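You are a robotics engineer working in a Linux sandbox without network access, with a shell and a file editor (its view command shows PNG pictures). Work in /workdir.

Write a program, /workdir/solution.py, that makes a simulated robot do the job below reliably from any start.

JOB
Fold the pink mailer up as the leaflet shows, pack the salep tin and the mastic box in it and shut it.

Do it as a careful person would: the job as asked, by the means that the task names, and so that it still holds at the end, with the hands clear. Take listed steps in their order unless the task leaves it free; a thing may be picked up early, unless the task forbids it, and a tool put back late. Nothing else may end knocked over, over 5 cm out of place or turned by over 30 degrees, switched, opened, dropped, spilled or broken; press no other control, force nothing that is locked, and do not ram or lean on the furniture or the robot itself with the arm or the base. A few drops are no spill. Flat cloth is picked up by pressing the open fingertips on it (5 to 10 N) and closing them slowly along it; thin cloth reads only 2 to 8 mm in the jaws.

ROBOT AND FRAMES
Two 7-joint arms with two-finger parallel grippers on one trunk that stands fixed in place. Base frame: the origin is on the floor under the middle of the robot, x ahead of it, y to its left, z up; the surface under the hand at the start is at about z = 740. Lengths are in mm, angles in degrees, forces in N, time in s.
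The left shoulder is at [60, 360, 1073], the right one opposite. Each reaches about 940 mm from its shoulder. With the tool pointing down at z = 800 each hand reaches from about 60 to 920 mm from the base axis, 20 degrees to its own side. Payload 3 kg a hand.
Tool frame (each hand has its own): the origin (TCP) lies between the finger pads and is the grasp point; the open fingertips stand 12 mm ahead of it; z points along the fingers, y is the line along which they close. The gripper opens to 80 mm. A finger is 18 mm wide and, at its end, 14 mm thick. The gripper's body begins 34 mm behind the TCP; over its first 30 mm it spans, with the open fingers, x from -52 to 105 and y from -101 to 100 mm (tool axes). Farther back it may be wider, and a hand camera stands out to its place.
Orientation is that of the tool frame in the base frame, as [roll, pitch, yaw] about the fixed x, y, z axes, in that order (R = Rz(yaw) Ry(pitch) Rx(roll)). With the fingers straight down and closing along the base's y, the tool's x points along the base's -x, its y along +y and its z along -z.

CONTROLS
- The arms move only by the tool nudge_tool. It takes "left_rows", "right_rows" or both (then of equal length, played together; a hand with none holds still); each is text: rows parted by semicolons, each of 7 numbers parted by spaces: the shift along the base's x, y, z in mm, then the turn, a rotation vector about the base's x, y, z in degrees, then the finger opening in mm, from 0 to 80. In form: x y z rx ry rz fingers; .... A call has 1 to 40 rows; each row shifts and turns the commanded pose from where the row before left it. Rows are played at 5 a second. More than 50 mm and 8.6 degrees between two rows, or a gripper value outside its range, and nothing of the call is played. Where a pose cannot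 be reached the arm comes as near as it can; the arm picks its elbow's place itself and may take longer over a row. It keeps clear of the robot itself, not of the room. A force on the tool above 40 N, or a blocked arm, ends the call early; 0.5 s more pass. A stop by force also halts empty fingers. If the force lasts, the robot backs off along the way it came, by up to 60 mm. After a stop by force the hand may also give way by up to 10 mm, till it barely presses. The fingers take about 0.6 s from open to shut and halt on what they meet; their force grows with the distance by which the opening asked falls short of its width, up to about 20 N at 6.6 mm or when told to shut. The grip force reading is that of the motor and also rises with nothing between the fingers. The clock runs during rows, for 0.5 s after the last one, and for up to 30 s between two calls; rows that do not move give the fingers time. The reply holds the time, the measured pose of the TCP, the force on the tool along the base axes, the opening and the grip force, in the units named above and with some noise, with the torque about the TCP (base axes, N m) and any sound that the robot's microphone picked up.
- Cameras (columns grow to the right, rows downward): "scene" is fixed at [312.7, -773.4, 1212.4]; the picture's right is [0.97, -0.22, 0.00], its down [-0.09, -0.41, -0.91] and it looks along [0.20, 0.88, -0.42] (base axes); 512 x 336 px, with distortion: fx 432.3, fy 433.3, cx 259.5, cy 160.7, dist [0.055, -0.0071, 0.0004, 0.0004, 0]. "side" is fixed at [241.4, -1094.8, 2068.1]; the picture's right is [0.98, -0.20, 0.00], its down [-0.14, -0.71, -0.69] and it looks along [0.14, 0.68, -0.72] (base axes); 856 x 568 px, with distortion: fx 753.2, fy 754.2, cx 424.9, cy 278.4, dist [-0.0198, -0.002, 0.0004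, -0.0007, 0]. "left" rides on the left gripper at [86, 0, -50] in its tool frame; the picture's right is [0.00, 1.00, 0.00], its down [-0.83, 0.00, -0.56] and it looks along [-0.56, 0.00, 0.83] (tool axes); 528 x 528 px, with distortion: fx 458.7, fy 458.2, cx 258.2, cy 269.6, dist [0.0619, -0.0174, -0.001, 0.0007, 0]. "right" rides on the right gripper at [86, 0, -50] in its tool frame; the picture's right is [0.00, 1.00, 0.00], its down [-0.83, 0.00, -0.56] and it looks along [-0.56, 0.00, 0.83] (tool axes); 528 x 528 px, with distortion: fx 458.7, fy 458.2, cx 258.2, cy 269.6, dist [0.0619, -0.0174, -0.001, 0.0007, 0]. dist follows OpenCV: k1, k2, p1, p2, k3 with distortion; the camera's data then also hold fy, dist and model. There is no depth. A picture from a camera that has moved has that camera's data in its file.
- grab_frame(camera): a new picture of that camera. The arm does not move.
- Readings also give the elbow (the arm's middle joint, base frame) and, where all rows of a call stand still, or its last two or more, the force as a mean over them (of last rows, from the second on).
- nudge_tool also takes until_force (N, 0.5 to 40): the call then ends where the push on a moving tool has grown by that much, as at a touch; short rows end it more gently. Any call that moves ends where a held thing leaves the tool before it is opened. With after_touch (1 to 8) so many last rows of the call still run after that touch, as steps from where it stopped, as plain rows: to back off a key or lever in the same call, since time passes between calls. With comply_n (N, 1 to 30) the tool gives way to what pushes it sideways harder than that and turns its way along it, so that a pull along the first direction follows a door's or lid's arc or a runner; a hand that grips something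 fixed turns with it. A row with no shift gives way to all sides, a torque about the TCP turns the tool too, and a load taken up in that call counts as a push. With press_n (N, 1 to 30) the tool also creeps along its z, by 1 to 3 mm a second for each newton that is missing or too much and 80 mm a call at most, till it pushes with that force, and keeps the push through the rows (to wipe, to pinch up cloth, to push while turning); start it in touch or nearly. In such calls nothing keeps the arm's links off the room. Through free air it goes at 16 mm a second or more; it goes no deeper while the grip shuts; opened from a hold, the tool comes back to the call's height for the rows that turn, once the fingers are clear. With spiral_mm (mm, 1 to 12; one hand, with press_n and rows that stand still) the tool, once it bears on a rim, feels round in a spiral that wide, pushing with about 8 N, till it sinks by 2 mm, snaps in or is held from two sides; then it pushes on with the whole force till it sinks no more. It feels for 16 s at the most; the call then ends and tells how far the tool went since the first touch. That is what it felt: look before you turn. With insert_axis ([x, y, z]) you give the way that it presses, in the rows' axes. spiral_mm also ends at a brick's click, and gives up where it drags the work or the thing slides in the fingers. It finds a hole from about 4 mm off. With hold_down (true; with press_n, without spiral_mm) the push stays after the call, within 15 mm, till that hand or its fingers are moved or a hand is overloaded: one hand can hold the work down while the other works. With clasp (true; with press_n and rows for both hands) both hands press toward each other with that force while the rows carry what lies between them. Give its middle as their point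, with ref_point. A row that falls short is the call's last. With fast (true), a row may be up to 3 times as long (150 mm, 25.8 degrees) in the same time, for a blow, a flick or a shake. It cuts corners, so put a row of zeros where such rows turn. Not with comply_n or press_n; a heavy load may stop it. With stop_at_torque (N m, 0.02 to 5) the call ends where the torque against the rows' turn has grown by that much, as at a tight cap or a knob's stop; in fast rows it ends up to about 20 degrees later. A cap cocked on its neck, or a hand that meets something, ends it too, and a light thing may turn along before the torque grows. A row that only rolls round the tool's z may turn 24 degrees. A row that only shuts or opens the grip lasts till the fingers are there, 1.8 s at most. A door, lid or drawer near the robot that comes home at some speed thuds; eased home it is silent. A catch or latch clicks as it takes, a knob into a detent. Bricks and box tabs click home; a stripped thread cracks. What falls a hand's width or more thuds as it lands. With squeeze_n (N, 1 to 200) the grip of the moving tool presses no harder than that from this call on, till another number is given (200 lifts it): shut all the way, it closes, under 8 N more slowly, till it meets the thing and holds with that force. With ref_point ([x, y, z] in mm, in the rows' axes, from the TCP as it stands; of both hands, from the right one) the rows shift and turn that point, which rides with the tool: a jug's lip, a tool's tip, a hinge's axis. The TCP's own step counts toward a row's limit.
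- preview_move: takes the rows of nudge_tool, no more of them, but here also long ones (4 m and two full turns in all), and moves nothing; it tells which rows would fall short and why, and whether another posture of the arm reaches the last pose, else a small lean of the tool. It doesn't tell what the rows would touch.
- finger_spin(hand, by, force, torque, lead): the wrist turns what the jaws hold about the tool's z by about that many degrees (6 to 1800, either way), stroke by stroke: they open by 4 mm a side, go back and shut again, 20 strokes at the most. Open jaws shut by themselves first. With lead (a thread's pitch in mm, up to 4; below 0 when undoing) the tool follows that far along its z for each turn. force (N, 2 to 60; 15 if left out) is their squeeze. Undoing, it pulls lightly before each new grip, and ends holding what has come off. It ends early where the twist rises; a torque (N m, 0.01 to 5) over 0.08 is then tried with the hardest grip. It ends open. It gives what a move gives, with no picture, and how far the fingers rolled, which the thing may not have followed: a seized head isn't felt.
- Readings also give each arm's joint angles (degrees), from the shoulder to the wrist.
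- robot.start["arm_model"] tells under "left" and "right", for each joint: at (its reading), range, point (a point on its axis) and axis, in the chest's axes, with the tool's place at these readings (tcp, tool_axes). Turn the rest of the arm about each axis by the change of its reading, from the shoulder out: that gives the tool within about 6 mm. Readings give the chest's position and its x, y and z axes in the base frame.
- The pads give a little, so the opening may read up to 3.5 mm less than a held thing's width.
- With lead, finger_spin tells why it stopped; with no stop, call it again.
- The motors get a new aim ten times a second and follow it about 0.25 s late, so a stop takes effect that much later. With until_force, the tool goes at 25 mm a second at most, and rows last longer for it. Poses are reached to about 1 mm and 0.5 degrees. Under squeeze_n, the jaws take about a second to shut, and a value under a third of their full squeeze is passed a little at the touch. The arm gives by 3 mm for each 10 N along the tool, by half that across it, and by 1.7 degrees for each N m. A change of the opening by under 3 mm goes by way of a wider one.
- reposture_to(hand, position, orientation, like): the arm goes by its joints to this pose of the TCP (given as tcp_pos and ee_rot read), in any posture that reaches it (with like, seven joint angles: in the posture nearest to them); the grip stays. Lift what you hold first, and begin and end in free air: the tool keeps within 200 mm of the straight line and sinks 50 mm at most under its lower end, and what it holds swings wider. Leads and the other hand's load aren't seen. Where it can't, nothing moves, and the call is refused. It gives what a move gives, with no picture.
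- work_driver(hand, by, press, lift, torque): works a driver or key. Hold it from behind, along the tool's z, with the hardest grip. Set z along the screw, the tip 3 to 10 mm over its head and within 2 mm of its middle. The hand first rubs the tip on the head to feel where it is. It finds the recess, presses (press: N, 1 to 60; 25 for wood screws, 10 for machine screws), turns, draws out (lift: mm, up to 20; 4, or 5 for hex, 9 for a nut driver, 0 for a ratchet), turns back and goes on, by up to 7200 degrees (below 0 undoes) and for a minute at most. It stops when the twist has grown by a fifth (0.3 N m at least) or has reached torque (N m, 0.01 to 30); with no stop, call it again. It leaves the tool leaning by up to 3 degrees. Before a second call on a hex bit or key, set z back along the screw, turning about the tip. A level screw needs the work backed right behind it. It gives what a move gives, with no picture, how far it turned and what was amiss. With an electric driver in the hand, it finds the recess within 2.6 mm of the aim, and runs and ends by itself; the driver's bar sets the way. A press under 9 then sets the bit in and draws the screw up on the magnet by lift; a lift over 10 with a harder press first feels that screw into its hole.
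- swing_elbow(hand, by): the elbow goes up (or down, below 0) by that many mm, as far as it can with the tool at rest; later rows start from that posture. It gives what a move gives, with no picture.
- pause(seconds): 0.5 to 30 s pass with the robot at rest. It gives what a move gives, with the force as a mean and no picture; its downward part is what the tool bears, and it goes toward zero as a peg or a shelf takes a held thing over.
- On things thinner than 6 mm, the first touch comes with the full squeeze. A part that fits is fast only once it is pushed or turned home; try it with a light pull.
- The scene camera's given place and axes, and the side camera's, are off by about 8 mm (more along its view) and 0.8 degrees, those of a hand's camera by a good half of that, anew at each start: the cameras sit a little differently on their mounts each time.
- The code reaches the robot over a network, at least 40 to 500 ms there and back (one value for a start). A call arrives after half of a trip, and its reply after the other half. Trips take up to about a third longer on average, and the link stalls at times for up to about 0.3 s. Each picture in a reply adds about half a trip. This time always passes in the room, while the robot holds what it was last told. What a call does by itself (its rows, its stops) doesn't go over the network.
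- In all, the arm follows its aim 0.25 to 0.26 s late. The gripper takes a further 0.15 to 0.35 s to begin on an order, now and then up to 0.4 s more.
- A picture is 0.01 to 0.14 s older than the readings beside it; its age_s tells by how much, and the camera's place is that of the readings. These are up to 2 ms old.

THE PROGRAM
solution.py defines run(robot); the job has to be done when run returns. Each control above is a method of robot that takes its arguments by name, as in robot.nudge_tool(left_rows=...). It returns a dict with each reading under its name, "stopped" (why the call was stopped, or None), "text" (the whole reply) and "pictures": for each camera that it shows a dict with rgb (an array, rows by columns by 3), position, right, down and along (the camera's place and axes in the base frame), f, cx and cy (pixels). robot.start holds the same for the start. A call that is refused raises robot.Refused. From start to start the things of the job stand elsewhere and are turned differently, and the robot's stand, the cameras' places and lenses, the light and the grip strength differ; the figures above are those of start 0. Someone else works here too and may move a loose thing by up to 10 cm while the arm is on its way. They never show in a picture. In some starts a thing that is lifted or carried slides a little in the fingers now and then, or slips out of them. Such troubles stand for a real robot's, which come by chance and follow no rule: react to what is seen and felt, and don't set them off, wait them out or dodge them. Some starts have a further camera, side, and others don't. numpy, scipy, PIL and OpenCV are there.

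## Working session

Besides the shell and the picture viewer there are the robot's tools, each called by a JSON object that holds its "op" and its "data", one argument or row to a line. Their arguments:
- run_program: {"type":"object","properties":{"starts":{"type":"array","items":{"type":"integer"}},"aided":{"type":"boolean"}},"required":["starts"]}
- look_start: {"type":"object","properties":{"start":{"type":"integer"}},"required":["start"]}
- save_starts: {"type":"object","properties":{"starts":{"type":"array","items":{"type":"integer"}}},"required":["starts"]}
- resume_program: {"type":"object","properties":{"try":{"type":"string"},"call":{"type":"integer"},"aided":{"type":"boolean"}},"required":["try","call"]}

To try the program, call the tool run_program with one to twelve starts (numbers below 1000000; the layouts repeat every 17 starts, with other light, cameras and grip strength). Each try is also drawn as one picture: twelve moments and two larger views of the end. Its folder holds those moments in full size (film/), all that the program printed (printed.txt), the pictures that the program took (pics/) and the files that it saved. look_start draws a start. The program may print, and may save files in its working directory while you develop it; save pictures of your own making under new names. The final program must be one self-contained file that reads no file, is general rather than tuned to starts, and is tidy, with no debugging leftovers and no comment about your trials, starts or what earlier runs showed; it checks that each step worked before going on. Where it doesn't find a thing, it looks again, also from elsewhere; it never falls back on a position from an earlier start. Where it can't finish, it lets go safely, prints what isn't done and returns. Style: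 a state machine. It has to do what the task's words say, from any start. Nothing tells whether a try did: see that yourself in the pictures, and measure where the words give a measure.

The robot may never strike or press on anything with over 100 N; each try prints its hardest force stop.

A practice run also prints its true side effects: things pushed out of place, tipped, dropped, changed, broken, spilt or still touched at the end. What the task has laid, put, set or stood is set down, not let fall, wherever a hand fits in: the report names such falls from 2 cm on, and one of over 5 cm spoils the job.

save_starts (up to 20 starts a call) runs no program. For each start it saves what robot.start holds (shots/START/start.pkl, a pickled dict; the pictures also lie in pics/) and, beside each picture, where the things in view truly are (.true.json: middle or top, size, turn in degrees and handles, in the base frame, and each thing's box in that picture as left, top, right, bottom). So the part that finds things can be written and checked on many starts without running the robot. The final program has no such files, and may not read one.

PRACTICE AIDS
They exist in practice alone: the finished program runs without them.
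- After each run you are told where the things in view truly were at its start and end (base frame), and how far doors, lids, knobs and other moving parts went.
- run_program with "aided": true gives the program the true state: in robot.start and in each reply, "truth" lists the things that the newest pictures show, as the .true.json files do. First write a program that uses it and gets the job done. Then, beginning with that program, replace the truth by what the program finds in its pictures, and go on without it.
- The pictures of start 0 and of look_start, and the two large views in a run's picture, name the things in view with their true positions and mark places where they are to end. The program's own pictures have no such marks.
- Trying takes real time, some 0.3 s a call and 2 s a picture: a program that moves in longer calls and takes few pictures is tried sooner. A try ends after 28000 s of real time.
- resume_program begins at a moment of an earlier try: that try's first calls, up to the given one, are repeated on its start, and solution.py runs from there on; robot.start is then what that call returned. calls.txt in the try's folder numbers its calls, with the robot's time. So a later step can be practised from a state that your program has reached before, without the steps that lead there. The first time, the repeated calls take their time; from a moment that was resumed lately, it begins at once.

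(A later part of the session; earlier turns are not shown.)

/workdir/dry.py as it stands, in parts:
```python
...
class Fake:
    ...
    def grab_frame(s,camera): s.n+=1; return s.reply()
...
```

View /workdir/runs/067_start419/film.png

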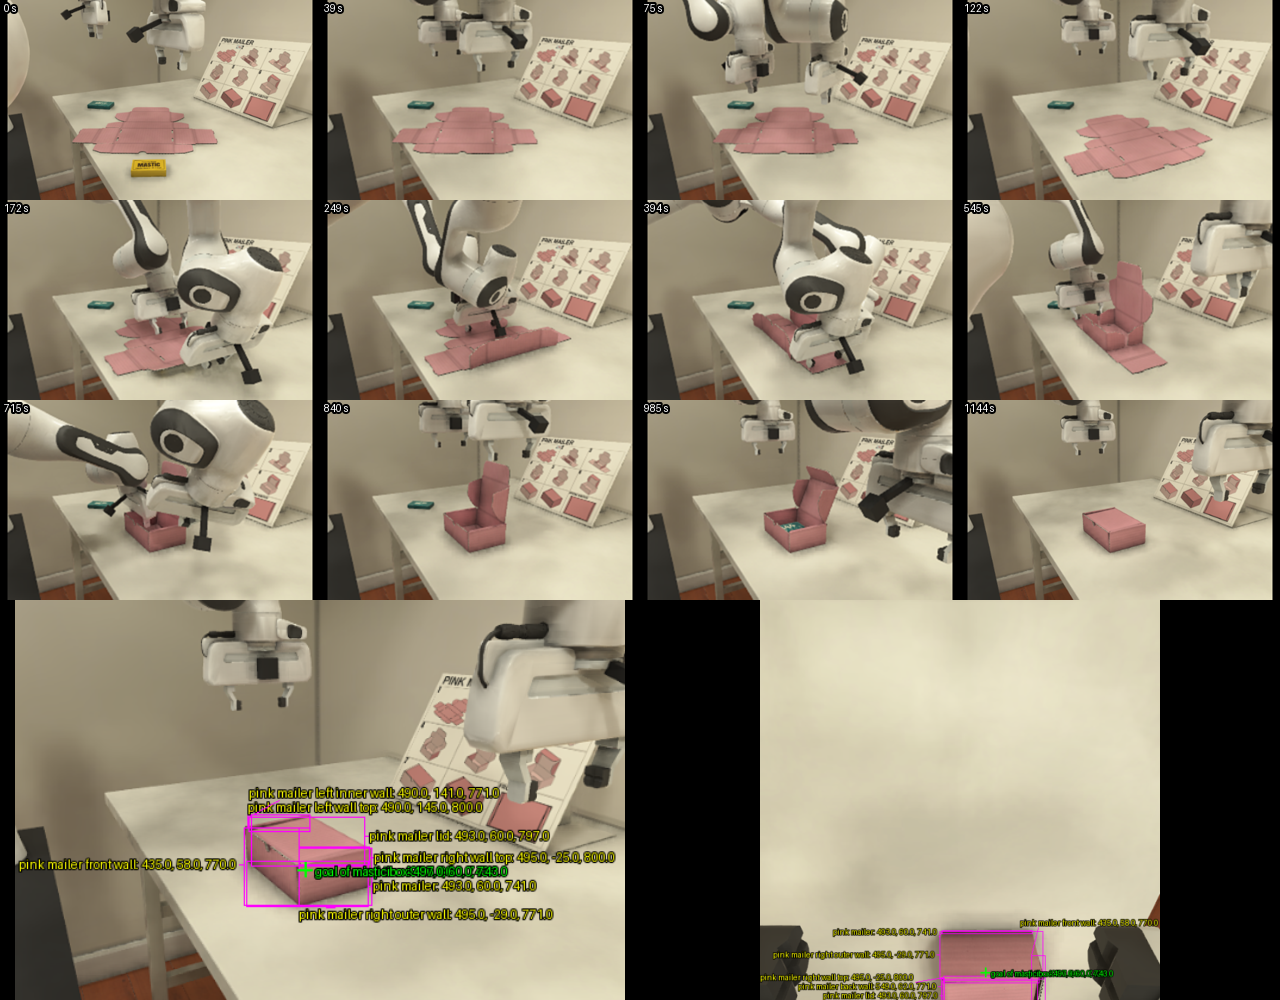

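```bash
cd /workdir; ls runs/067_start419; head -c 5000 runs/067_start419/calls.txt; echo; grep -il "stop" runs/067_*/calls.txt; for s in 411 415 417 418 419; do echo == $s; cat runs/067_start$s/printed.txt; done
```

```text
calls.txt
film
film.png
pics
printed.txt
solution.py
1 3.6 s nudge_tool
2 3.9 s grab_frame
3 4.4 s grab_frame
4 7.7 s nudge_tool
5 8.1 s grab_frame
6 8.6 s grab_frame
7 10.7 s nudge_tool
8 14.1 s nudge_tool
9 14.4 s grab_frame
10 16.4 s nudge_tool
11 16.7 s grab_frame
12 17.9 s nudge_tool
13 19.5 s nudge_tool
14 21.7 s nudge_tool
15 25.1 s nudge_tool
16 26.1 s nudge_tool
17 27.9 s nudge_tool
18 30.0 s nudge_tool
19 31.4 s nudge_tool
20 34.8 s nudge_tool
21 36.0 s nudge_tool
22 38.6 s nudge_tool
23 38.9 s grab_frame
24 39.4 s grab_frame
25 42.1 s nudge_tool
26 44.7 s nudge_tool
27 46.7 s nudge_tool
28 48.0 s nudge_tool
29 50.0 s nudge_tool
30 52.0 s nudge_tool
31 54.4 s nudge_tool
32 55.5 s reposture_to
33 57.5 s nudge_tool
34 59.5 s nudge_tool
35 62.1 s nudge_tool
36 63.3 s nudge_tool
37 65.9 s nudge_tool
38 66.2 s grab_frame
39 66.7 s grab_frame
40 69.5 s nudge_tool
41 72.1 s nudge_tool
42 72.4 s grab_frame
43 72.9 s grab_frame
44 75.2 s nudge_tool
45 77.8 s nudge_tool
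46 79.9 s nudge_tool
47 88.7 s nudge_tool
48 94.3 s nudge_tool
49 96.1 s nudge_tool
50 99.5 s nudge_tool
51 101.7 s nudge_tool
52 102.0 s grab_frame
53 102.5 s grab_frame
54 106.1 s nudge_tool
55 106.4 s grab_frame
56 106.9 s grab_frame
57 110.7 s nudge_tool
58 111.0 s grab_frame
59 111.5 s grab_frame
60 115.0 s nudge_tool
61 115.3 s grab_frame
62 115.8 s grab_frame
63 119.0 s nudge_tool
64 119.3 s grab_frame
65 119.8 s grab_frame
66 122.0 s nudge_tool
67 124.1 s nudge_tool
68 127.3 s nudge_tool
69 129.9 s nudge_tool
70 131.3 s nudge_tool
71 133.7 s nudge_tool
72 136.1 s nudge_tool
73 138.1 s nudge_tool
74 139.9 s nudge_tool
75 141.9 s nudge_tool
76 143.7 s nudge_tool
77 145.5 s nudge_tool
78 147.1 s nudge_tool
79 151.2 s nudge_tool
80 152.8 s nudge_tool
81 154.2 s nudge_tool
82 158.2 s nudge_tool
83 160.4 s nudge_tool
84 160.7 s grab_frame
85 161.2 s grab_frame
86 163.2 s nudge_tool
87 165.2 s nudge_tool
88 168.2 s reposture_to
89 171.0 s nudge_tool
90 172.2 s nudge_tool
91 174.7 s nudge_tool
92 176.7 s nudge_tool
93 178.5 s nudge_tool
94 180.3 s nudge_tool
95 186.4 s nudge_tool
96 189.1 s nudge_tool
97 191.7 s nudge_tool
98 194.3 s nudge_tool
99 196.9 s nudge_tool
100 199.5 s nudge_tool
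101 201.9 s nudge_tool
102 207.9 s nudge_tool
103 210.3 s nudge_tool
104 211.9 s nudge_tool
105 215.1 s nudge_tool
106 217.3 s nudge_tool
107 217.6 s grab_frame
108 218.1 s grab_frame
109 221.6 s nudge_tool
110 223.4 s reposture_to
111 225.4 s nudge_tool
112 228.7 s nudge_tool
113 231.7 s nudge_tool
114 233.1 s nudge_tool
115 235.5 s nudge_tool
116 237.1 s nudge_tool
117 239.5 s nudge_tool
118 241.5 s nudge_tool
119 243.5 s nudge_tool
120 245.3 s nudge_tool
121 247.3 s nudge_tool
122 249.2 s nudge_tool
123 250.8 s nudge_tool
124 254.8 s nudge_tool
125 256.4 s nudge_tool
126 257.8 s nudge_tool
127 261.8 s nudge_tool
128 264.0 s nudge_tool
129 264.3 s grab_frame
130 264.8 s grab_frame
131 268.2 s nudge_tool
132 270.2 s nudge_tool
133 272.8 s reposture_to
134 276.2 s nudge_tool
135 277.4 s nudge_tool
136 279.8 s nudge_tool
137 281.8 s nudge_tool
138 283.6 s nudge_tool
139 285.4 s nudge_tool
140 290.4 s nudge_tool
141 292.4 s nudge_tool
142 294.2 s nudge_tool
143 295.9 s nudge_tool
144 297.5 s nudge_tool
145 299.7 s nudge_tool
146 301.3 s nudge_tool
147 304.1 s nudge_tool
148 306.3 s nudge_tool
149 306.6 s grab_frame
150 307.1 s grab_frame
151 310.4 s nudge_tool
152 314.2 s nudge_tool
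153 315.9 s nudge_tool
154 318.1 s nudge_tool
155 324.1 s nudge_tool
156 325.3 s nudge_tool
157 327.9 s nudge_tool
158 330.3 s nudge_tool
159 332.3 s nudge_tool
160 334.1 s nudge_tool
161 340.1 s nudge_tool
162 346.9 s pause
163 350.7 s nudge_tool
164 352.5 s nudge_tool
165 354.5 s nudge_tool
166 356.1 s nudge_tool
167 357.9 s nudge_tool
168 358.2 s grab_frame
169 360.3 s nudge_tool
170 366.3 s nudge_tool
171 371.5 s nudge_tool
172 374.1 s nudge_tool
173 376.7 s nudge_tool
174 379.3 s nudge_tool
175 381.9 s nudge_tool
176 384.4 s nudge_tool
177 390.4 s nudge_tool
178 394.0 s nudge_tool
179 396.5 s nudge_tool
180 400.9 s nudge_tool
181 403.2 s nudge_tool
182 403.6 s grab_frame
183 405.5 s nudge_tool
184 410.1 s reposture_to
185 413.4 s nudge_tool
186 419.4 s nudge_tool
187 425.2 s pause
188 427.7 s nudge_tool
189 428.7 s nudge_tool
190 431.3 s nudge_tool
191 436.3 s nudge_tool
192 442.1 s pause
193 444.5 s nudge_tool
194 445.5 s nudge_tool
195 450.1 s nudge_tool
196 451.9 s nudge_tool
197 452.2 s grab_frame
198 454.4 s nudge_tool
199 456.4 s nudge_tool
200 458.8 s nudge_tool
201 459.1 s grab_frame
202 459.6 s grab_frame
203 461.7 s nudge_tool
204 465.7 s reposture_to
205 467.9 s nudge_tool
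206 470.3 s nudge_tool
207 472.3 s nudge_tool
208 474.1 s nudge_tool
209 475.9 s nudge_tool
210 478.7 s nudge_tool
211 481.8 s nudge_tool
212 482.1 s grab_frame
213 485.2 s nudge_tool
214 491.0 s reposture_to
215 494.5 s nudge_tool
216 499.7 s nudge_tool
217 505.6 s pause
218 507.9 s nudge_tool
219 509.4 s nudge_tool
220 513.4 s nudge_tool
221 515.4 s nudge_tool
222 517.2 s nudge_tool
223 518.2 s nudge_tool
224 520.4 s nudge_tool
225 525.4 s nudge_
== 411
Could not fold the front wall up: the look afterwards does not show it done.
The mailer is folded, packed and shut.
== 415
Could not fold the first side wall: the walls are not between the fingers.
The mailer is folded, packed and shut.
== 417
The mailer is folded, packed and shut.
== 418
Could not pack the salep tin: the salep tin slipped out of the fingers.
The mailer is folded, packed and shut.
== 419
Could not turn the blank into place: a hand could not get along its way.
Could not fold the other wing: the look afterwards does not show it done.
The mailer is folded, packed and shut.
```

```bash
cd /workdir; cat > solution.py <<'E'
def run(robot):
    print(robot.start['text'])
    robot.grab_frame(camera='scene')
    try:
        robot.grab_frame(camera='side')
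    except robot.Refused:
        pass
    robot.grab_frame(camera='left')
    robot.grab_frame(camera='right')
E
```

```text
(no output)
```

{"op": "resume_program", "data": {
  "try": "067_start419",
  "call": 26
}}

```text
start 419: the program ran to its end; ended at 47 s after 4 calls; force stops 0; side effects: none; picture: runs/068_start419/film.png
truly, at the start (base frame, mm): pink mailer middle [477.0, 75.0, 741.0], turned -30.0 degrees; salep tin middle [444.0, 423.0, 748.0], turned -39.0 degrees; pink mailer inside top [479.0, 78.0, 743.0], turned -30.0 degrees; mastic box middle [396.0, -109.0, 748.0], turned -28.0 degrees; pink mailer right front ear middle [529.0, -53.0, 741.0], turned to -0.0 degrees (shut 90.0, open 0.0); pink mailer front wall middle [434.0, 2.0, 741.0], turned to 0.0 degrees (shut 90.0, open 0.0); pink mailer right outer wall middle [578.0, 15.0, 741.0], turned to -0.0 degrees (shut 90.0, open 0.0); pink mailer right wall top middle [606.0, -1.0, 741.0], turned to 0.0 degrees (shut 90.0, open 0.0); pink mailer right inner wall middle [634.0, -17.0, 741.0], turned to 0.0 degrees (shut 90.0, open 0.0); pink mailer left lid wing middle [479.0, 272.0, 741.0], turned to 0.0 degrees (shut 90.0, open 0.0); pink mailer left front ear middle [340.0, 58.0, 741.0], turned to -0.0 degrees (shut 90.0, open 0.0); pink mailer right back ear middle [614.0, 92.0, 741.0], turned to 0.0 degrees (shut 90.0, open 0.0); pink mailer back wall middle [521.0, 149.0, 741.0], turned to -0.0 degrees (shut 90.0, open 0.0); pink mailer left back ear middle [425.0, 203.0, 741.0], turned to 0.0 degrees (shut 90.0, open 0.0); pink mailer left outer wall middle [376.0, 135.0, 741.0], turned to -0.0 degrees (shut 90.0, open 0.0); pink mailer tuck flap middle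 [604.0, 290.0, 741.0], turned to -0.0 degrees (shut 90.0, open 0.0)
truly, at the end (base frame, mm): pink mailer middle [477.0, 75.0, 741.0], turned -30.0 degrees; salep tin middle [444.0, 423.0, 748.0], turned -39.0 degrees; pink mailer inside top [479.0, 78.0, 743.0], turned -30.0 degrees; mastic box middle [532.0, -380.0, 748.0], turned 0.0 degrees; pink mailer left back ear middle [425.0, 203.0, 741.0], turned to 0.0 degrees (shut 90.0, open 0.0); pink mailer right front ear middle [529.0, -53.0, 741.0], turned to -0.0 degrees (shut 90.0, open 0.0); pink mailer right outer wall middle [578.0, 15.0, 741.0], turned to -0.0 degrees (shut 90.0, open 0.0); pink mailer left outer wall middle [376.0, 135.0, 741.0], turned to -0.0 degrees (shut 90.0, open 0.0); pink mailer right wall top middle [606.0, -1.0, 741.0], turned to 0.0 degrees (shut 90.0, open 0.0); pink mailer left wall top middle [348.0, 151.0, 741.0], turned to 0.0 degrees (shut 90.0, open 0.0); pink mailer right inner wall middle [634.0, -17.0, 741.0], turned to 0.0 degrees (shut 90.0, open 0.0); pink mailer left inner wall middle [321.0, 167.0, 741.0], turned to 0.0 degrees (shut 90.0, open 0.0); pink mailer back wall middle [521.0, 149.0, 741.0], turned to -0.0 degrees (shut 90.0, open 0.0); pink mailer left lid wing middle [479.0, 272.0, 741.0], turned to 0.0 degrees (shut 90.0, open 0.0); pink mailer front wall middle [434.0, 2.0, 741.0], turned to 0.0 degrees (shut 90.0, open 0.0); pink mailer right back ear middle [614.0, 92.0, 741.0], turned to 0.0 degrees (shut 90.0, open 0.0)
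truly, parts that move: pink mailer right front ear turns from 90 (shut) to 0 (open) degrees: -0 at the start, -0 to -0 on the way, -0 at the end; pink mailer front wall turns from 90 (shut) to 0 (open) degrees: 0 at the start, 0 to 0 on the way, 0 at the end; pink mailer right outer wall turns from 90 (shut) to 0 (open) degrees: -0 at the start, -0 to -0 on the way, -0 at the end; pink mailer right wall top turns from 90 (shut) to 0 (open) degrees: 0 at the start, 0 to 0 on the way, 0 at the end; pink mailer right inner wall turns from 90 (shut) to 0 (open) degrees: 0 at the start, 0 to 0 on the way, 0 at the end; pink mailer left lid wing turns from 90 (shut) to 0 (open) degrees: 0 at the start, 0 to 0 on the way, 0 at the end; pink mailer left front ear turns from 90 (shut) to 0 (open) degrees: -0 at the start, -0 to -0 on the way, -0 at the end; pink mailer right back ear turns from 90 (shut) to 0 (open) degrees: 0 at the start, 0 to 0 on the way, 0 at the end
clock: 44.7
left_tcp_pos: [412.5, 178.1, 757.9]
left_ee_rot: [-180.0, 0.1, 123.3]
left_force: [0.4, 0.0, -0.1]
left_mean force: [-0.2, 0.11, -0.04]
left_wrist_torque: [-0.03, 0.02, 0.0]
left_opening: 0.0
left_grip_force: 21.4
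left_joint angles: [21.5, 20.9, 3.2, 153.4, -10.9, 5.7, -21.3]
left_elbow: [236.6, 287.7, 1340.7]
right_tcp_pos: [549.6, -30.4, 757.6]
right_ee_rot: [179.9, 0.1, -56.7]
right_force: [0.5, 0.4, -0.2]
right_mean force: [0.09, 0.16, -0.41]
right_wrist_torque: [0.04, -0.01, 0.02]
right_opening: 0.0
right_grip_force: 21.4
right_joint angles: [18.2, 39.1, 14.6, 115.4, -19.7, 27.9, -76.0]
right_elbow: [301.3, -258.3, 1266.5]
left joints allow a turn about the tool's z of: [230.0, -200.0]
right joints allow a turn about the tool's z of: [240.0, -160.0]
chest position: [-0.0, -0.1, 1072.9]
chest axes: [[1.0, 0.0, 0.0], [0.0, 1.0, 0.0], [0.0, 0.0, 1.0]]
```

{"op": "resume_program", "data": {
  "try": "067_start419",
  "call": 27
}}

```text
start 419: the program ran to its end; ended at 49 s after 4 calls; force stops 0; side effects: parcel right front ear is still touched; parcel left back ear is still touched; parcel right side is still touched; parcel left side is still touched; picture: runs/069_start419/film.png
truly, at the start (base frame, mm): pink mailer middle [477.0, 75.0, 741.0], turned -30.0 degrees; salep tin middle [444.0, 423.0, 748.0], turned -39.0 degrees; pink mailer inside top [479.0, 78.0, 743.0], turned -30.0 degrees; mastic box middle [396.0, -109.0, 748.0], turned -28.0 degrees; pink mailer right front ear middle [529.0, -53.0, 741.0], turned to -0.0 degrees (shut 90.0, open 0.0); pink mailer front wall middle [434.0, 2.0, 741.0], turned to 0.0 degrees (shut 90.0, open 0.0); pink mailer right outer wall middle [578.0, 15.0, 741.0], turned to -0.0 degrees (shut 90.0, open 0.0); pink mailer right wall top middle [606.0, -1.0, 741.0], turned to 0.0 degrees (shut 90.0, open 0.0); pink mailer right inner wall middle [634.0, -17.0, 741.0], turned to 0.0 degrees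 (shut 90.0, open 0.0); pink mailer left lid wing middle [479.0, 272.0, 741.0], turned to 0.0 degrees (shut 90.0, open 0.0); pink mailer left front ear middle [340.0, 58.0, 741.0], turned to -0.0 degrees (shut 90.0, open 0.0); pink mailer right back ear middle [614.0, 92.0, 741.0], turned to 0.0 degrees (shut 90.0, open 0.0); pink mailer back wall middle [521.0, 149.0, 741.0], turned to -0.0 degrees (shut 90.0, open 0.0); pink mailer left back ear middle [425.0, 203.0, 741.0], turned to 0.0 degrees (shut 90.0, open 0.0); pink mailer left outer wall middle [376.0, 135.0, 741.0], turned to -0.0 degrees (shut 90.0, open 0.0); pink mailer tuck flap middle [604.0, 290.0, 741.0], turned to -0.0 degrees (shut 90.0, open 0.0)
truly, at the end (base frame, mm): pink mailer middle [477.0, 75.0, 741.0], turned -30.0 degrees; salep tin middle [444.0, 423.0, 748.0], turned -39.0 degrees; pink mailer inside top [479.0, 78.0, 743.0], turned -30.0 degrees; mastic box middle [532.0, -380.0, 748.0], turned 0.0 degrees; pink mailer left back ear middle [425.0, 203.0, 741.0], turned to -0.0 degrees (shut 90.0, open 0.0); pink mailer right front ear middle [529.0, -53.0, 742.0], turned to -0.0 degrees (shut 90.0, open 0.0); pink mailer right outer wall middle [578.0, 15.0, 741.0], turned to -0.0 degrees (shut 90.0, open 0.0); pink mailer left outer wall middle [376.0, 135.0, 741.0], turned to -0.0 degrees (shut 90.0, open 0.0); pink mailer right wall top middle [606.0, -1.0, 741.0], turned to 0.2 degrees (shut 90.0, open 0.0); pink mailer left wall top middle [348.0, 151.0, 741.0], turned to 0.1 degrees (shut 90.0, open 0.0); pink mailer right inner wall middle [634.0, -17.0, 742.0], turned to -0.0 degrees (shut 90.0, open 0.0); pink mailer left inner wall middle [321.0, 167.0, 742.0], turned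 to -0.0 degrees (shut 90.0, open 0.0); pink mailer back wall middle [521.0, 149.0, 741.0], turned to 0.0 degrees (shut 90.0, open 0.0); pink mailer left lid wing middle [479.0, 272.0, 742.0], turned to -0.0 degrees (shut 90.0, open 0.0); pink mailer front wall middle [434.0, 2.0, 742.0], turned to 0.1 degrees (shut 90.0, open 0.0); pink mailer right back ear middle [615.0, 92.0, 742.0], turned to 0.0 degrees (shut 90.0, open 0.0)
truly, parts that move: pink mailer right front ear turns from 90 (shut) to 0 (open) degrees: -0 at the start, -0 to -0 on the way, -0 at the end; pink mailer front wall turns from 90 (shut) to 0 (open) degrees: 0 at the start, 0 to 0.1 on the way, 0.1 at the end; pink mailer right outer wall turns from 90 (shut) to 0 (open) degrees: -0 at the start, -0 to -0 on the way, -0 at the end; pink mailer right wall top turns from 90 (shut) to 0 (open) degrees: 0 at the start, 0 to 0.2 on the way, 0.2 at the end; pink mailer right inner wall turns from 90 (shut) to 0 (open) degrees: 0 at the start, 0 to 0 on the way, -0 at the end; pink mailer left lid wing turns from 90 (shut) to 0 (open) degrees: 0 at the start, 0 to 0 on the way, -0 at the end; pink mailer left front ear turns from 90 (shut) to 0 (open) degrees: -0 at the start, -0 to -0 on the way, -0 at the end; pink mailer right back ear turns from 90 (shut) to 0 (open) degrees: 0 at the start, 0 to 0 on the way, 0 at the end
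clock: 46.7
left_tcp_pos: [412.3, 178.2, 755.4]
left_ee_rot: [-180.0, 0.1, 123.3]
left_force: [-0.6, 0.9, 5.4]
left_mean force: [-0.98, 0.69, 4.17]
left_wrist_torque: [-0.01, 0.03, -0.01]
left_opening: 0.0
left_grip_force: 21.4
left_joint angles: [21.9, 21.5, 2.9, 153.3, -11.1, 5.3, -21.1]
left_elbow: [238.6, 286.7, 1338.7]
right_tcp_pos: [549.8, -30.4, 755.5]
right_ee_rot: [180.0, 0.1, -56.7]
right_force: [-0.7, -0.8, 4.7]
right_mean force: [-0.85, -0.9, 3.97]
right_wrist_torque: [0.01, 0.0, 0.02]
right_opening: 0.0
right_grip_force: 21.4
right_joint angles: [18.3, 39.4, 14.5, 115.2, -19.9, 27.7, -75.9]
right_elbow: [302.3, -257.3, 1264.5]
left joints allow a turn about the tool's z of: [230.0, -200.0]
right joints allow a turn about the tool's z of: [240.0, -160.0]
chest position: [-0.2, -0.1, 1072.9]
chest axes: [[1.0, 0.0, 0.0002], [0.0, 1.0, 0.0], [-0.0002, 0.0, 1.0]]
```

{"op": "resume_program", "data": {
  "try": "067_start419",
  "call": 28
}}

```text
start 419: the program ran to its end; ended at 50 s after 4 calls; force stops 1, the hardest at 40 N; side effects: parcel right side is still touched; picture: runs/070_start419/film.png
truly, at the start (base frame, mm): pink mailer middle [477.0, 75.0, 741.0], turned -30.0 degrees; salep tin middle [444.0, 423.0, 748.0], turned -39.0 degrees; pink mailer inside top [479.0, 78.0, 743.0], turned -30.0 degrees; mastic box middle [396.0, -109.0, 748.0], turned -28.0 degrees; pink mailer right front ear middle [529.0, -53.0, 741.0], turned to -0.0 degrees (shut 90.0, open 0.0); pink mailer front wall middle [434.0, 2.0, 741.0], turned to 0.0 degrees (shut 90.0, open 0.0); pink mailer right outer wall middle [578.0, 15.0, 741.0], turned to -0.0 degrees (shut 90.0, open 0.0); pink mailer right wall top middle [606.0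, -1.0, 741.0], turned to 0.0 degrees (shut 90.0, open 0.0); pink mailer right inner wall middle [634.0, -17.0, 741.0], turned to 0.0 degrees (shut 90.0, open 0.0); pink mailer left lid wing middle [479.0, 272.0, 741.0], turned to 0.0 degrees (shut 90.0, open 0.0); pink mailer left front ear middle [340.0, 58.0, 741.0], turned to -0.0 degrees (shut 90.0, open 0.0); pink mailer right back ear middle [614.0, 92.0, 741.0], turned to 0.0 degrees (shut 90.0, open 0.0); pink mailer back wall middle [521.0, 149.0, 741.0], turned to -0.0 degrees (shut 90.0, open 0.0); pink mailer left back ear middle [425.0, 203.0, 741.0], turned to 0.0 degrees (shut 90.0, open 0.0); pink mailer left outer wall middle [376.0, 135.0, 741.0], turned to -0.0 degrees (shut 90.0, open 0.0); pink mailer tuck flap middle [604.0, 290.0, 741.0], turned to -0.0 degrees (shut 90.0, open 0.0)
truly, at the end (base frame, mm): pink mailer middle [478.0, 74.0, 742.0], turned -30.0 degrees; salep tin middle [444.0, 423.0, 748.0], turned -39.0 degrees; pink mailer inside top [480.0, 77.0, 743.0], turned -30.0 degrees; mastic box middle [532.0, -380.0, 748.0], turned 0.0 degrees; pink mailer left back ear middle [425.0, 202.0, 741.0], turned to 0.0 degrees (shut 90.0, open 0.0); pink mailer right front ear middle [531.0, -54.0, 742.0], turned to -0.0 degrees (shut 90.0, open 0.0); pink mailer right outer wall middle [580.0, 15.0, 741.0], turned to -0.0 degrees (shut 90.0, open 0.0); pink mailer left outer wall middle [376.0, 133.0, 741.0], turned to -0.0 degrees (shut 90.0, open 0.0); pink mailer right wall top middle [608.0, -1.0, 742.0], turned to 0.2 degrees (shut 90.0, open 0.0); pink mailer left wall top middle [348.0, 149.0, 742.0], turned to 0.2 degrees (shut 90.0, open 0.0); pink mailer right inner wall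 middle [635.0, -17.0, 742.0], turned to -0.0 degrees (shut 90.0, open 0.0); pink mailer left inner wall middle [321.0, 165.0, 742.0], turned to -0.0 degrees (shut 90.0, open 0.0); pink mailer back wall middle [521.0, 148.0, 741.0], turned to 0.0 degrees (shut 90.0, open 0.0); pink mailer left lid wing middle [478.0, 271.0, 742.0], turned to 0.0 degrees (shut 90.0, open 0.0); pink mailer front wall middle [435.0, 0.0, 742.0], turned to 0.0 degrees (shut 90.0, open 0.0); pink mailer right back ear middle [615.0, 92.0, 742.0], turned to 0.0 degrees (shut 90.0, open 0.0)
truly, parts that move: pink mailer right front ear turns from 90 (shut) to 0 (open) degrees: -0 at the start, -0 to -0 on the way, -0 at the end; pink mailer front wall turns from 90 (shut) to 0 (open) degrees: 0 at the start, 0 to 0.1 on the way, 0 at the end; pink mailer right outer wall turns from 90 (shut) to 0 (open) degrees: -0 at the start, -0 to -0 on the way, -0 at the end; pink mailer right wall top turns from 90 (shut) to 0 (open) degrees: 0 at the start, 0 to 0.2 on the way, 0.2 at the end; pink mailer right inner wall turns from 90 (shut) to 0 (open) degrees: 0 at the start, 0 to 0 on the way, -0 at the end; pink mailer left lid wing turns from 90 (shut) to 0 (open) degrees: 0 at the start, 0 to 0 on the way, 0 at the end; pink mailer left front ear turns from 90 (shut) to 0 (open) degrees: -0 at the start, -0 to -0 on the way, -0 at the end; pink mailer right back ear turns from 90 (shut) to 0 (open) degrees: 0 at the start, 0 to 0 on the way, 0 at the end
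clock: 48.0
left_tcp_pos: [412.5, 176.6, 755.6]
left_ee_rot: [-180.0, 0.0, 123.4]
left_force: [0.5, -0.1, 0.0]
left_wrist_torque: [-0.01, 0.03, 0.0]
left_opening: 2.3
left_grip_force: 0.1
left_joint angles: [22.2, 21.5, 2.8, 153.2, -11.0, 5.5, -20.8]
left_elbow: [237.4, 282.6, 1338.5]
right_tcp_pos: [550.5, -30.4, 755.4]
right_ee_rot: [179.9, 0.0, -56.2]
right_force: [0.5, -0.4, 0.9]
right_wrist_torque: [0.02, 0.02, -0.01]
right_opening: 0.1
right_grip_force: 21.3
right_joint angles: [18.1, 39.5, 14.6, 115.1, -20.1, 27.8, -76.4]
right_elbow: [300.4, -254.8, 1265.4]
left joints allow a turn about the tool's z of: [230.0, -200.0]
right joints allow a turn about the tool's z of: [240.0, -160.0]
chest position: [-0.0, -0.1, 1072.9]
chest axes: [[1.0, 0.0, 0.0], [0.0, 1.0, 0.0], [0.0, 0.0, 1.0]]
stops so far: 1, the hardest at 40 N
stopped in row 3 (left hand): the force on the tool passed its limit at 40 N (the readings are from after the stop); the commanded pose is now the measured one
```

```bash
cd /workdir && cat src/*.py > solution.py && cmp solution.py old/solution_067.py && cmp solution.py runs/067_start419/solution.py && echo same
```

```text
same
```

{"op": "run_program", "data": {
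  "starts": [420,421,422,423,424,5001,5003,5006,5009,5011,5013,5015]
}}

```text
start 420: the program ran to its end; ended at 1036 s after 470 calls; force stops 1, the hardest at 40 N; side effects: none; picture: runs/071_start420/film.png
truly, at the start (base frame, mm): pink mailer middle [462.0, -149.0, 741.0], turned -94.0 degrees; salep tin middle [428.0, 313.0, 748.0], turned -166.0 degrees; pink mailer inside top [466.0, -149.0, 743.0], turned -94.0 degrees; mastic box middle [364.0, -468.0, 748.0], turned -57.0 degrees; pink mailer left lid wing middle [639.0, -62.0, 741.0], turned to 0.0 degrees (shut 90.0, open 0.0); pink mailer left back ear middle [554.0, -45.0, 741.0], turned to 0.0 degrees (shut 90.0, open 0.0); pink mailer left inner wall middle [474.0, 33.0, 741.0], turned to 0.0 degrees (shut 90.0, open 0.0); pink mailer left wall top middle [472.0, 1.0, 741.0], turned to 0.0 degrees (shut 90.0, open 0.0); pink mailer left outer wall middle [470.0, -31.0, 741.0], turned to -0.0 degrees (shut 90.0, open 0.0); pink mailer lid middle [631.0, -160.0, 741.0], turned to -0.0 degrees (shut 90.0, open 0.0); pink mailer tuck flap middle [711.0, -165.0, 741.0], turned to -0.0 degrees (shut 90.0, open 0.0); pink mailer back wall middle [548.0, -154.0, 741.0], turned to -0.0 degrees (shut 90.0, open 0.0); pink mailer right inner wall middle [450.0, -330.0, 741.0], turned to 0.0 degrees (shut 90.0, open 0.0); pink mailer right wall top middle [452.0, -298.0, 741.0], turned to 0.0 degrees (shut 90.0, open 0.0); pink mailer right front ear middle [371.0, -253.0, 741.0], turned to -0.0 degrees (shut 90.0, open 0.0); mailer leaflet middle [919.0, -135.0, 873.0], turned -94.0 degrees
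truly, at the end (base frame, mm): pink mailer middle [495.0, -59.0, 741.0], turned -93.0 degrees; salep tin middle [501.0, -22.0, 751.0], turned 177.0 degrees; pink mailer inside top [499.0, -59.0, 743.0], turned -93.0 degrees; mastic box middle [499.0, -81.0, 751.0], turned -3.0 degrees; pink mailer right wall top middle [490.0, -144.0, 800.0], turned to 89.2 degrees (shut 90.0, open 0.0); pink mailer right back ear middle [521.0, -146.0, 769.0], turned to 89.5 degrees (shut 90.0, open 0.0); pink mailer right outer wall middle [490.0, -147.0, 771.0], turned to 89.5 degrees (shut 90.0, open 0.0); pink mailer right lid wing middle [491.0, -135.0, 776.0], turned to 91.3 degrees (shut 90.0, open 0.0); pink mailer right inner wall middle [490.0, -140.0, 771.0], turned to 90.1 degrees (shut 90.0, open 0.0); pink mailer right front ear middle [457.0, -142.0, 771.0], turned to 89.5 degrees (shut 90.0, open 0.0); pink mailer lid middle [495.0, -59.0, 797.0], turned to 91.1 degrees (shut 90.0, open 0.0); pink mailer back wall middle [550.0, -62.0, 771.0], turned to 91.3 degrees (shut 90.0, open 0.0); pink mailer left wall top middle [499.0, 26.0, 800.0], turned to 83.2 degrees (shut 90.0, open 0.0); pink mailer tuck flap middle [441.0, -56.0, 769.0], turned to 88.4 degrees (shut 90.0, open 0.0); pink mailer front wall middle [436.0, -56.0, 770.0], turned to 86.4 degrees (shut 90.0, open 0.0); pink mailer left outer wall middle [499.0, 29.0, 771.0], turned to 89.5 degrees (shut 90.0, open 0.0)
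truly, parts that move: pink mailer left lid wing turns from 90 (shut) to 0 (open) degrees: 0 at the start, 0 to 158.5 on the way, 92.9 at the end; pink mailer left back ear turns from 90 (shut) to 0 (open) degrees: 0 at the start, -30.3 to 142.8 on the way, 89.5 at the end; pink mailer left inner wall turns from 90 (shut) to 0 (open) degrees: 0 at the start, -1.1 to 116.6 on the way, 96 at the end; pink mailer left wall top turns from 90 (shut) to 0 (open) degrees: 0 at the start, -1.5 to 98 on the way, 83.2 at the end; pink mailer left outer wall turns from 90 (shut) to 0 (open) degrees: -0 at the start, -0.5 to 90.4 on the way, 89.5 at the end; pink mailer lid turns from 90 (shut) to 0 (open) degrees: -0 at the start, -44.1 to 91.2 on the way, 91.1 at the end; pink mailer tuck flap turns from 90 (shut) to 0 (open) degrees: -0 at the start, -25.7 to 117.9 on the way, 88.4 at the end; pink mailer back wall turns from 90 (shut) to 0 (open) degrees: -0 at the start, -0.1 to 148.8 on the way, 91.3 at the end
The mailer is folded, packed and shut.

start 421: the program ran to its end; ended at 998 s after 467 calls; force stops 0; side effects: none; picture: runs/071_start421/film.png
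truly, at the start (base frame, mm): pink mailer middle [570.0, 213.0, 741.0], turned -97.0 degrees; salep tin middle [495.0, 503.0, 748.0], turned -112.0 degrees; pink mailer inside top [574.0, 212.0, 743.0], turned -97.0 degrees; mastic box middle [473.0, -193.0, 748.0], turned -170.0 degrees; pink mailer left front ear middle [500.0, 332.0, 741.0], turned to -0.0 degrees (shut 90.0, open 0.0); pink mailer right inner wall middle [548.0, 33.0, 741.0], turned to 0.0 degrees (shut 90.0, open 0.0); pink mailer left outer wall middle [584.0, 330.0, 741.0], turned to -0.0 degrees (shut 90.0, open 0.0); pink mailer right wall top middle [552.0, 64.0, 741.0], turned to 0.0 degrees (shut 90.0, open 0.0); pink mailer left wall top middle [588.0, 362.0, 741.0], turned to 0.0 degrees (shut 90.0, open 0.0); pink mailer front wall middle [485.0, 223.0, 741.0], turned to 0.0 degrees (shut 90.0, open 0.0); pink mailer left inner wall middle [592.0, 393.0, 741.0], turned to 0.0 degrees (shut 90.0, open 0.0); pink mailer right outer wall middle [556.0, 96.0, 741.0], turned to -0.0 degrees (shut 90.0, open 0.0); pink mailer right back ear middle [640.0, 94.0, 741.0], turned to 0.0 degrees (shut 90.0, open 0.0); pink mailer right front ear middle [473.0, 114.0, 741.0], turned to -0.0 degrees (shut 90.0, open 0.0); pink mailer left back ear middle [667.0, 312.0, 741.0], turned to 0.0 degrees (shut 90.0, open 0.0); pink mailer right lid wing middle [727.0, 95.0, 741.0], turned to 0.0 degrees (shut 90.0, open 0.0)
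truly, at the end (base frame, mm): pink mailer middle [502.0, -63.0, 741.0], turned -92.0 degrees; salep tin middle [509.0, -26.0, 751.0], turned -2.0 degrees; pink mailer inside top [506.0, -63.0, 743.0], turned -92.0 degrees; mastic box middle [501.0, -85.0, 751.0], turned 178.0 degrees; pink mailer right wall top middle [499.0, -148.0, 800.0], turned to 88.2 degrees (shut 90.0, open 0.0); pink mailer right back ear middle [530.0, -149.0, 769.0], turned to 89.5 degrees (shut 90.0, open 0.0); pink mailer right outer wall middle [499.0, -151.0, 771.0], turned to 89.5 degrees (shut 90.0, open 0.0); pink mailer right lid wing middle [499.0, -139.0, 776.0], turned to 91.5 degrees (shut 90.0, open 0.0); pink mailer right inner wall middle [499.0, -144.0, 771.0], turned to 91.1 degrees (shut 90.0, open 0.0); pink mailer right front ear middle [465.0, -147.0, 771.0], turned to 89.5 degrees (shut 90.0, open 0.0); pink mailer lid middle [502.0, -63.0, 797.0], turned to 91.1 degrees (shut 90.0, open 0.0); pink mailer back wall middle [557.0, -65.0, 771.0], turned to 91.3 degrees (shut 90.0, open 0.0); pink mailer tuck flap middle [448.0, -61.0, 769.0], turned to 88.4 degrees (shut 90.0, open 0.0); pink mailer front wall middle [443.0, -61.0, 770.0], turned to 85.7 degrees (shut 90.0, open 0.0); pink mailer left wall top middle [505.0, 22.0, 800.0], turned to 83.8 degrees (shut 90.0, open 0.0); pink mailer left outer wall middle [505.0, 26.0, 771.0], turned to 89.5 degrees (shut 90.0, open 0.0)
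truly, parts that move: pink mailer left front ear turns from 90 (shut) to 0 (open) degrees: -0 at the start, -27.8 to 143.6 on the way, 89.5 at the end; pink mailer right inner wall turns from 90 (shut) to 0 (open) degrees: 0 at the start, -0.3 to 116.8 on the way, 91.1 at the end; pink mailer left outer wall turns from 90 (shut) to 0 (open) degrees: -0 at the start, -0 to 90.4 on the way, 89.5 at the end; pink mailer right wall top turns from 90 (shut) to 0 (open) degrees: 0 at the start, -0.6 to 98.1 on the way, 88.2 at the end; pink mailer left wall top turns from 90 (shut) to 0 (open) degrees: 0 at the start, -0.3 to 97.7 on the way, 83.8 at the end; pink mailer front wall turns from 90 (shut) to 0 (open) degrees: 0 at the start, 0 to 148.3 on the way, 85.7 at the end; pink mailer left inner wall turns from 90 (shut) to 0 (open) degrees: 0 at the start, 0 to 115 on the way, 95.5 at the end; pink mailer right outer wall turns from 90 (shut) to 0 (open) degrees: -0 at the start, -0.7 to 90.4 on the way, 89.5 at the end
The mailer is folded, packed and shut.

start 422: the program ran to its end; ended at 1098 s after 496 calls; force stops 0; side effects: none; picture: runs/071_start422/film.png
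truly, at the start (base frame, mm): pink mailer middle [600.0, -2.0, 741.0], turned 30.0 degrees; salep tin middle [677.0, 289.0, 748.0], turned 65.0 degrees; pink mailer inside top [598.0, 1.0, 743.0], turned 30.0 degrees; mastic box middle [685.0, -333.0, 748.0], turned 76.0 degrees; pink mailer left front ear middle [547.0, -130.0, 741.0], turned to -0.0 degrees (shut 90.0, open 0.0); pink mailer tuck flap middle [474.0, 213.0, 741.0], turned to -0.0 degrees (shut 90.0, open 0.0); pink mailer left inner wall middle [442.0, -94.0, 741.0], turned to -0.0 degrees (shut 90.0, open 0.0); pink mailer left wall top middle [470.0, -78.0, 741.0], turned to -0.0 degrees (shut 90.0, open 0.0); pink mailer lid middle [515.0, 144.0, 741.0], turned to -0.0 degrees (shut 90.0, open 0.0); pink mailer left outer wall middle [498.0, -61.0, 741.0], turned to -0.0 degrees (shut 90.0, open 0.0); pink mailer right lid wing middle [599.0, 194.0, 741.0], turned to 0.0 degrees (shut 90.0, open 0.0); pink mailer left lid wing middle [429.0, 96.0, 741.0], turned to 0.0 degrees (shut 90.0, open 0.0); pink mailer back wall middle [557.0, 72.0, 741.0], turned to -0.0 degrees (shut 90.0, open 0.0); pink mailer front wall middle [642.0, -76.0, 741.0], turned to 0.0 degrees (shut 90.0, open 0.0); pink mailer left back ear middle [462.0, 15.0, 741.0], turned to 0.0 degrees (shut 90.0, open 0.0); pink mailer right back ear middle [652.0, 125.0, 741.0], turned to 0.0 degrees (shut 90.0, open 0.0)
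truly, at the end (base frame, mm): pink mailer middle [531.0, 59.0, 741.0], turned -88.0 degrees; salep tin middle [533.0, 96.0, 751.0], turned 2.0 degrees; pink mailer inside top [535.0, 59.0, 743.0], turned -88.0 degrees; mastic box middle [534.0, 37.0, 751.0], turned 3.0 degrees; pink mailer left wall top middle [528.0, 144.0, 800.0], turned to 83.7 degrees (shut 90.0, open 0.0); pink mailer left outer wall middle [528.0, 147.0, 771.0], turned to 89.5 degrees (shut 90.0, open 0.0); pink mailer left back ear middle [559.0, 145.0, 769.0], turned to 89.5 degrees (shut 90.0, open 0.0); pink mailer left inner wall middle [528.0, 140.0, 772.0], turned to 95.6 degrees (shut 90.0, open 0.0); pink mailer left lid wing middle [529.0, 136.0, 776.0], turned to 91.2 degrees (shut 90.0, open 0.0); pink mailer left front ear middle [494.0, 143.0, 771.0], turned to 89.5 degrees (shut 90.0, open 0.0); pink mailer lid middle [532.0, 59.0, 797.0], turned to 91.4 degrees (shut 90.0, open 0.0); pink mailer back wall middle [587.0, 61.0, 771.0], turned to 90.9 degrees (shut 90.0, open 0.0); pink mailer tuck flap middle [477.0, 57.0, 769.0], turned to 88.0 degrees (shut 90.0, open 0.0); pink mailer front wall middle [473.0, 57.0, 770.0], turned to 85.8 degrees (shut 90.0, open 0.0); pink mailer right wall top middle [534.0, -26.0, 800.0], turned to 83.3 degrees (shut 90.0, open 0.0); pink mailer right outer wall middle [535.0, -29.0, 771.0], turned to 89.5 degrees (shut 90.0, open 0.0)
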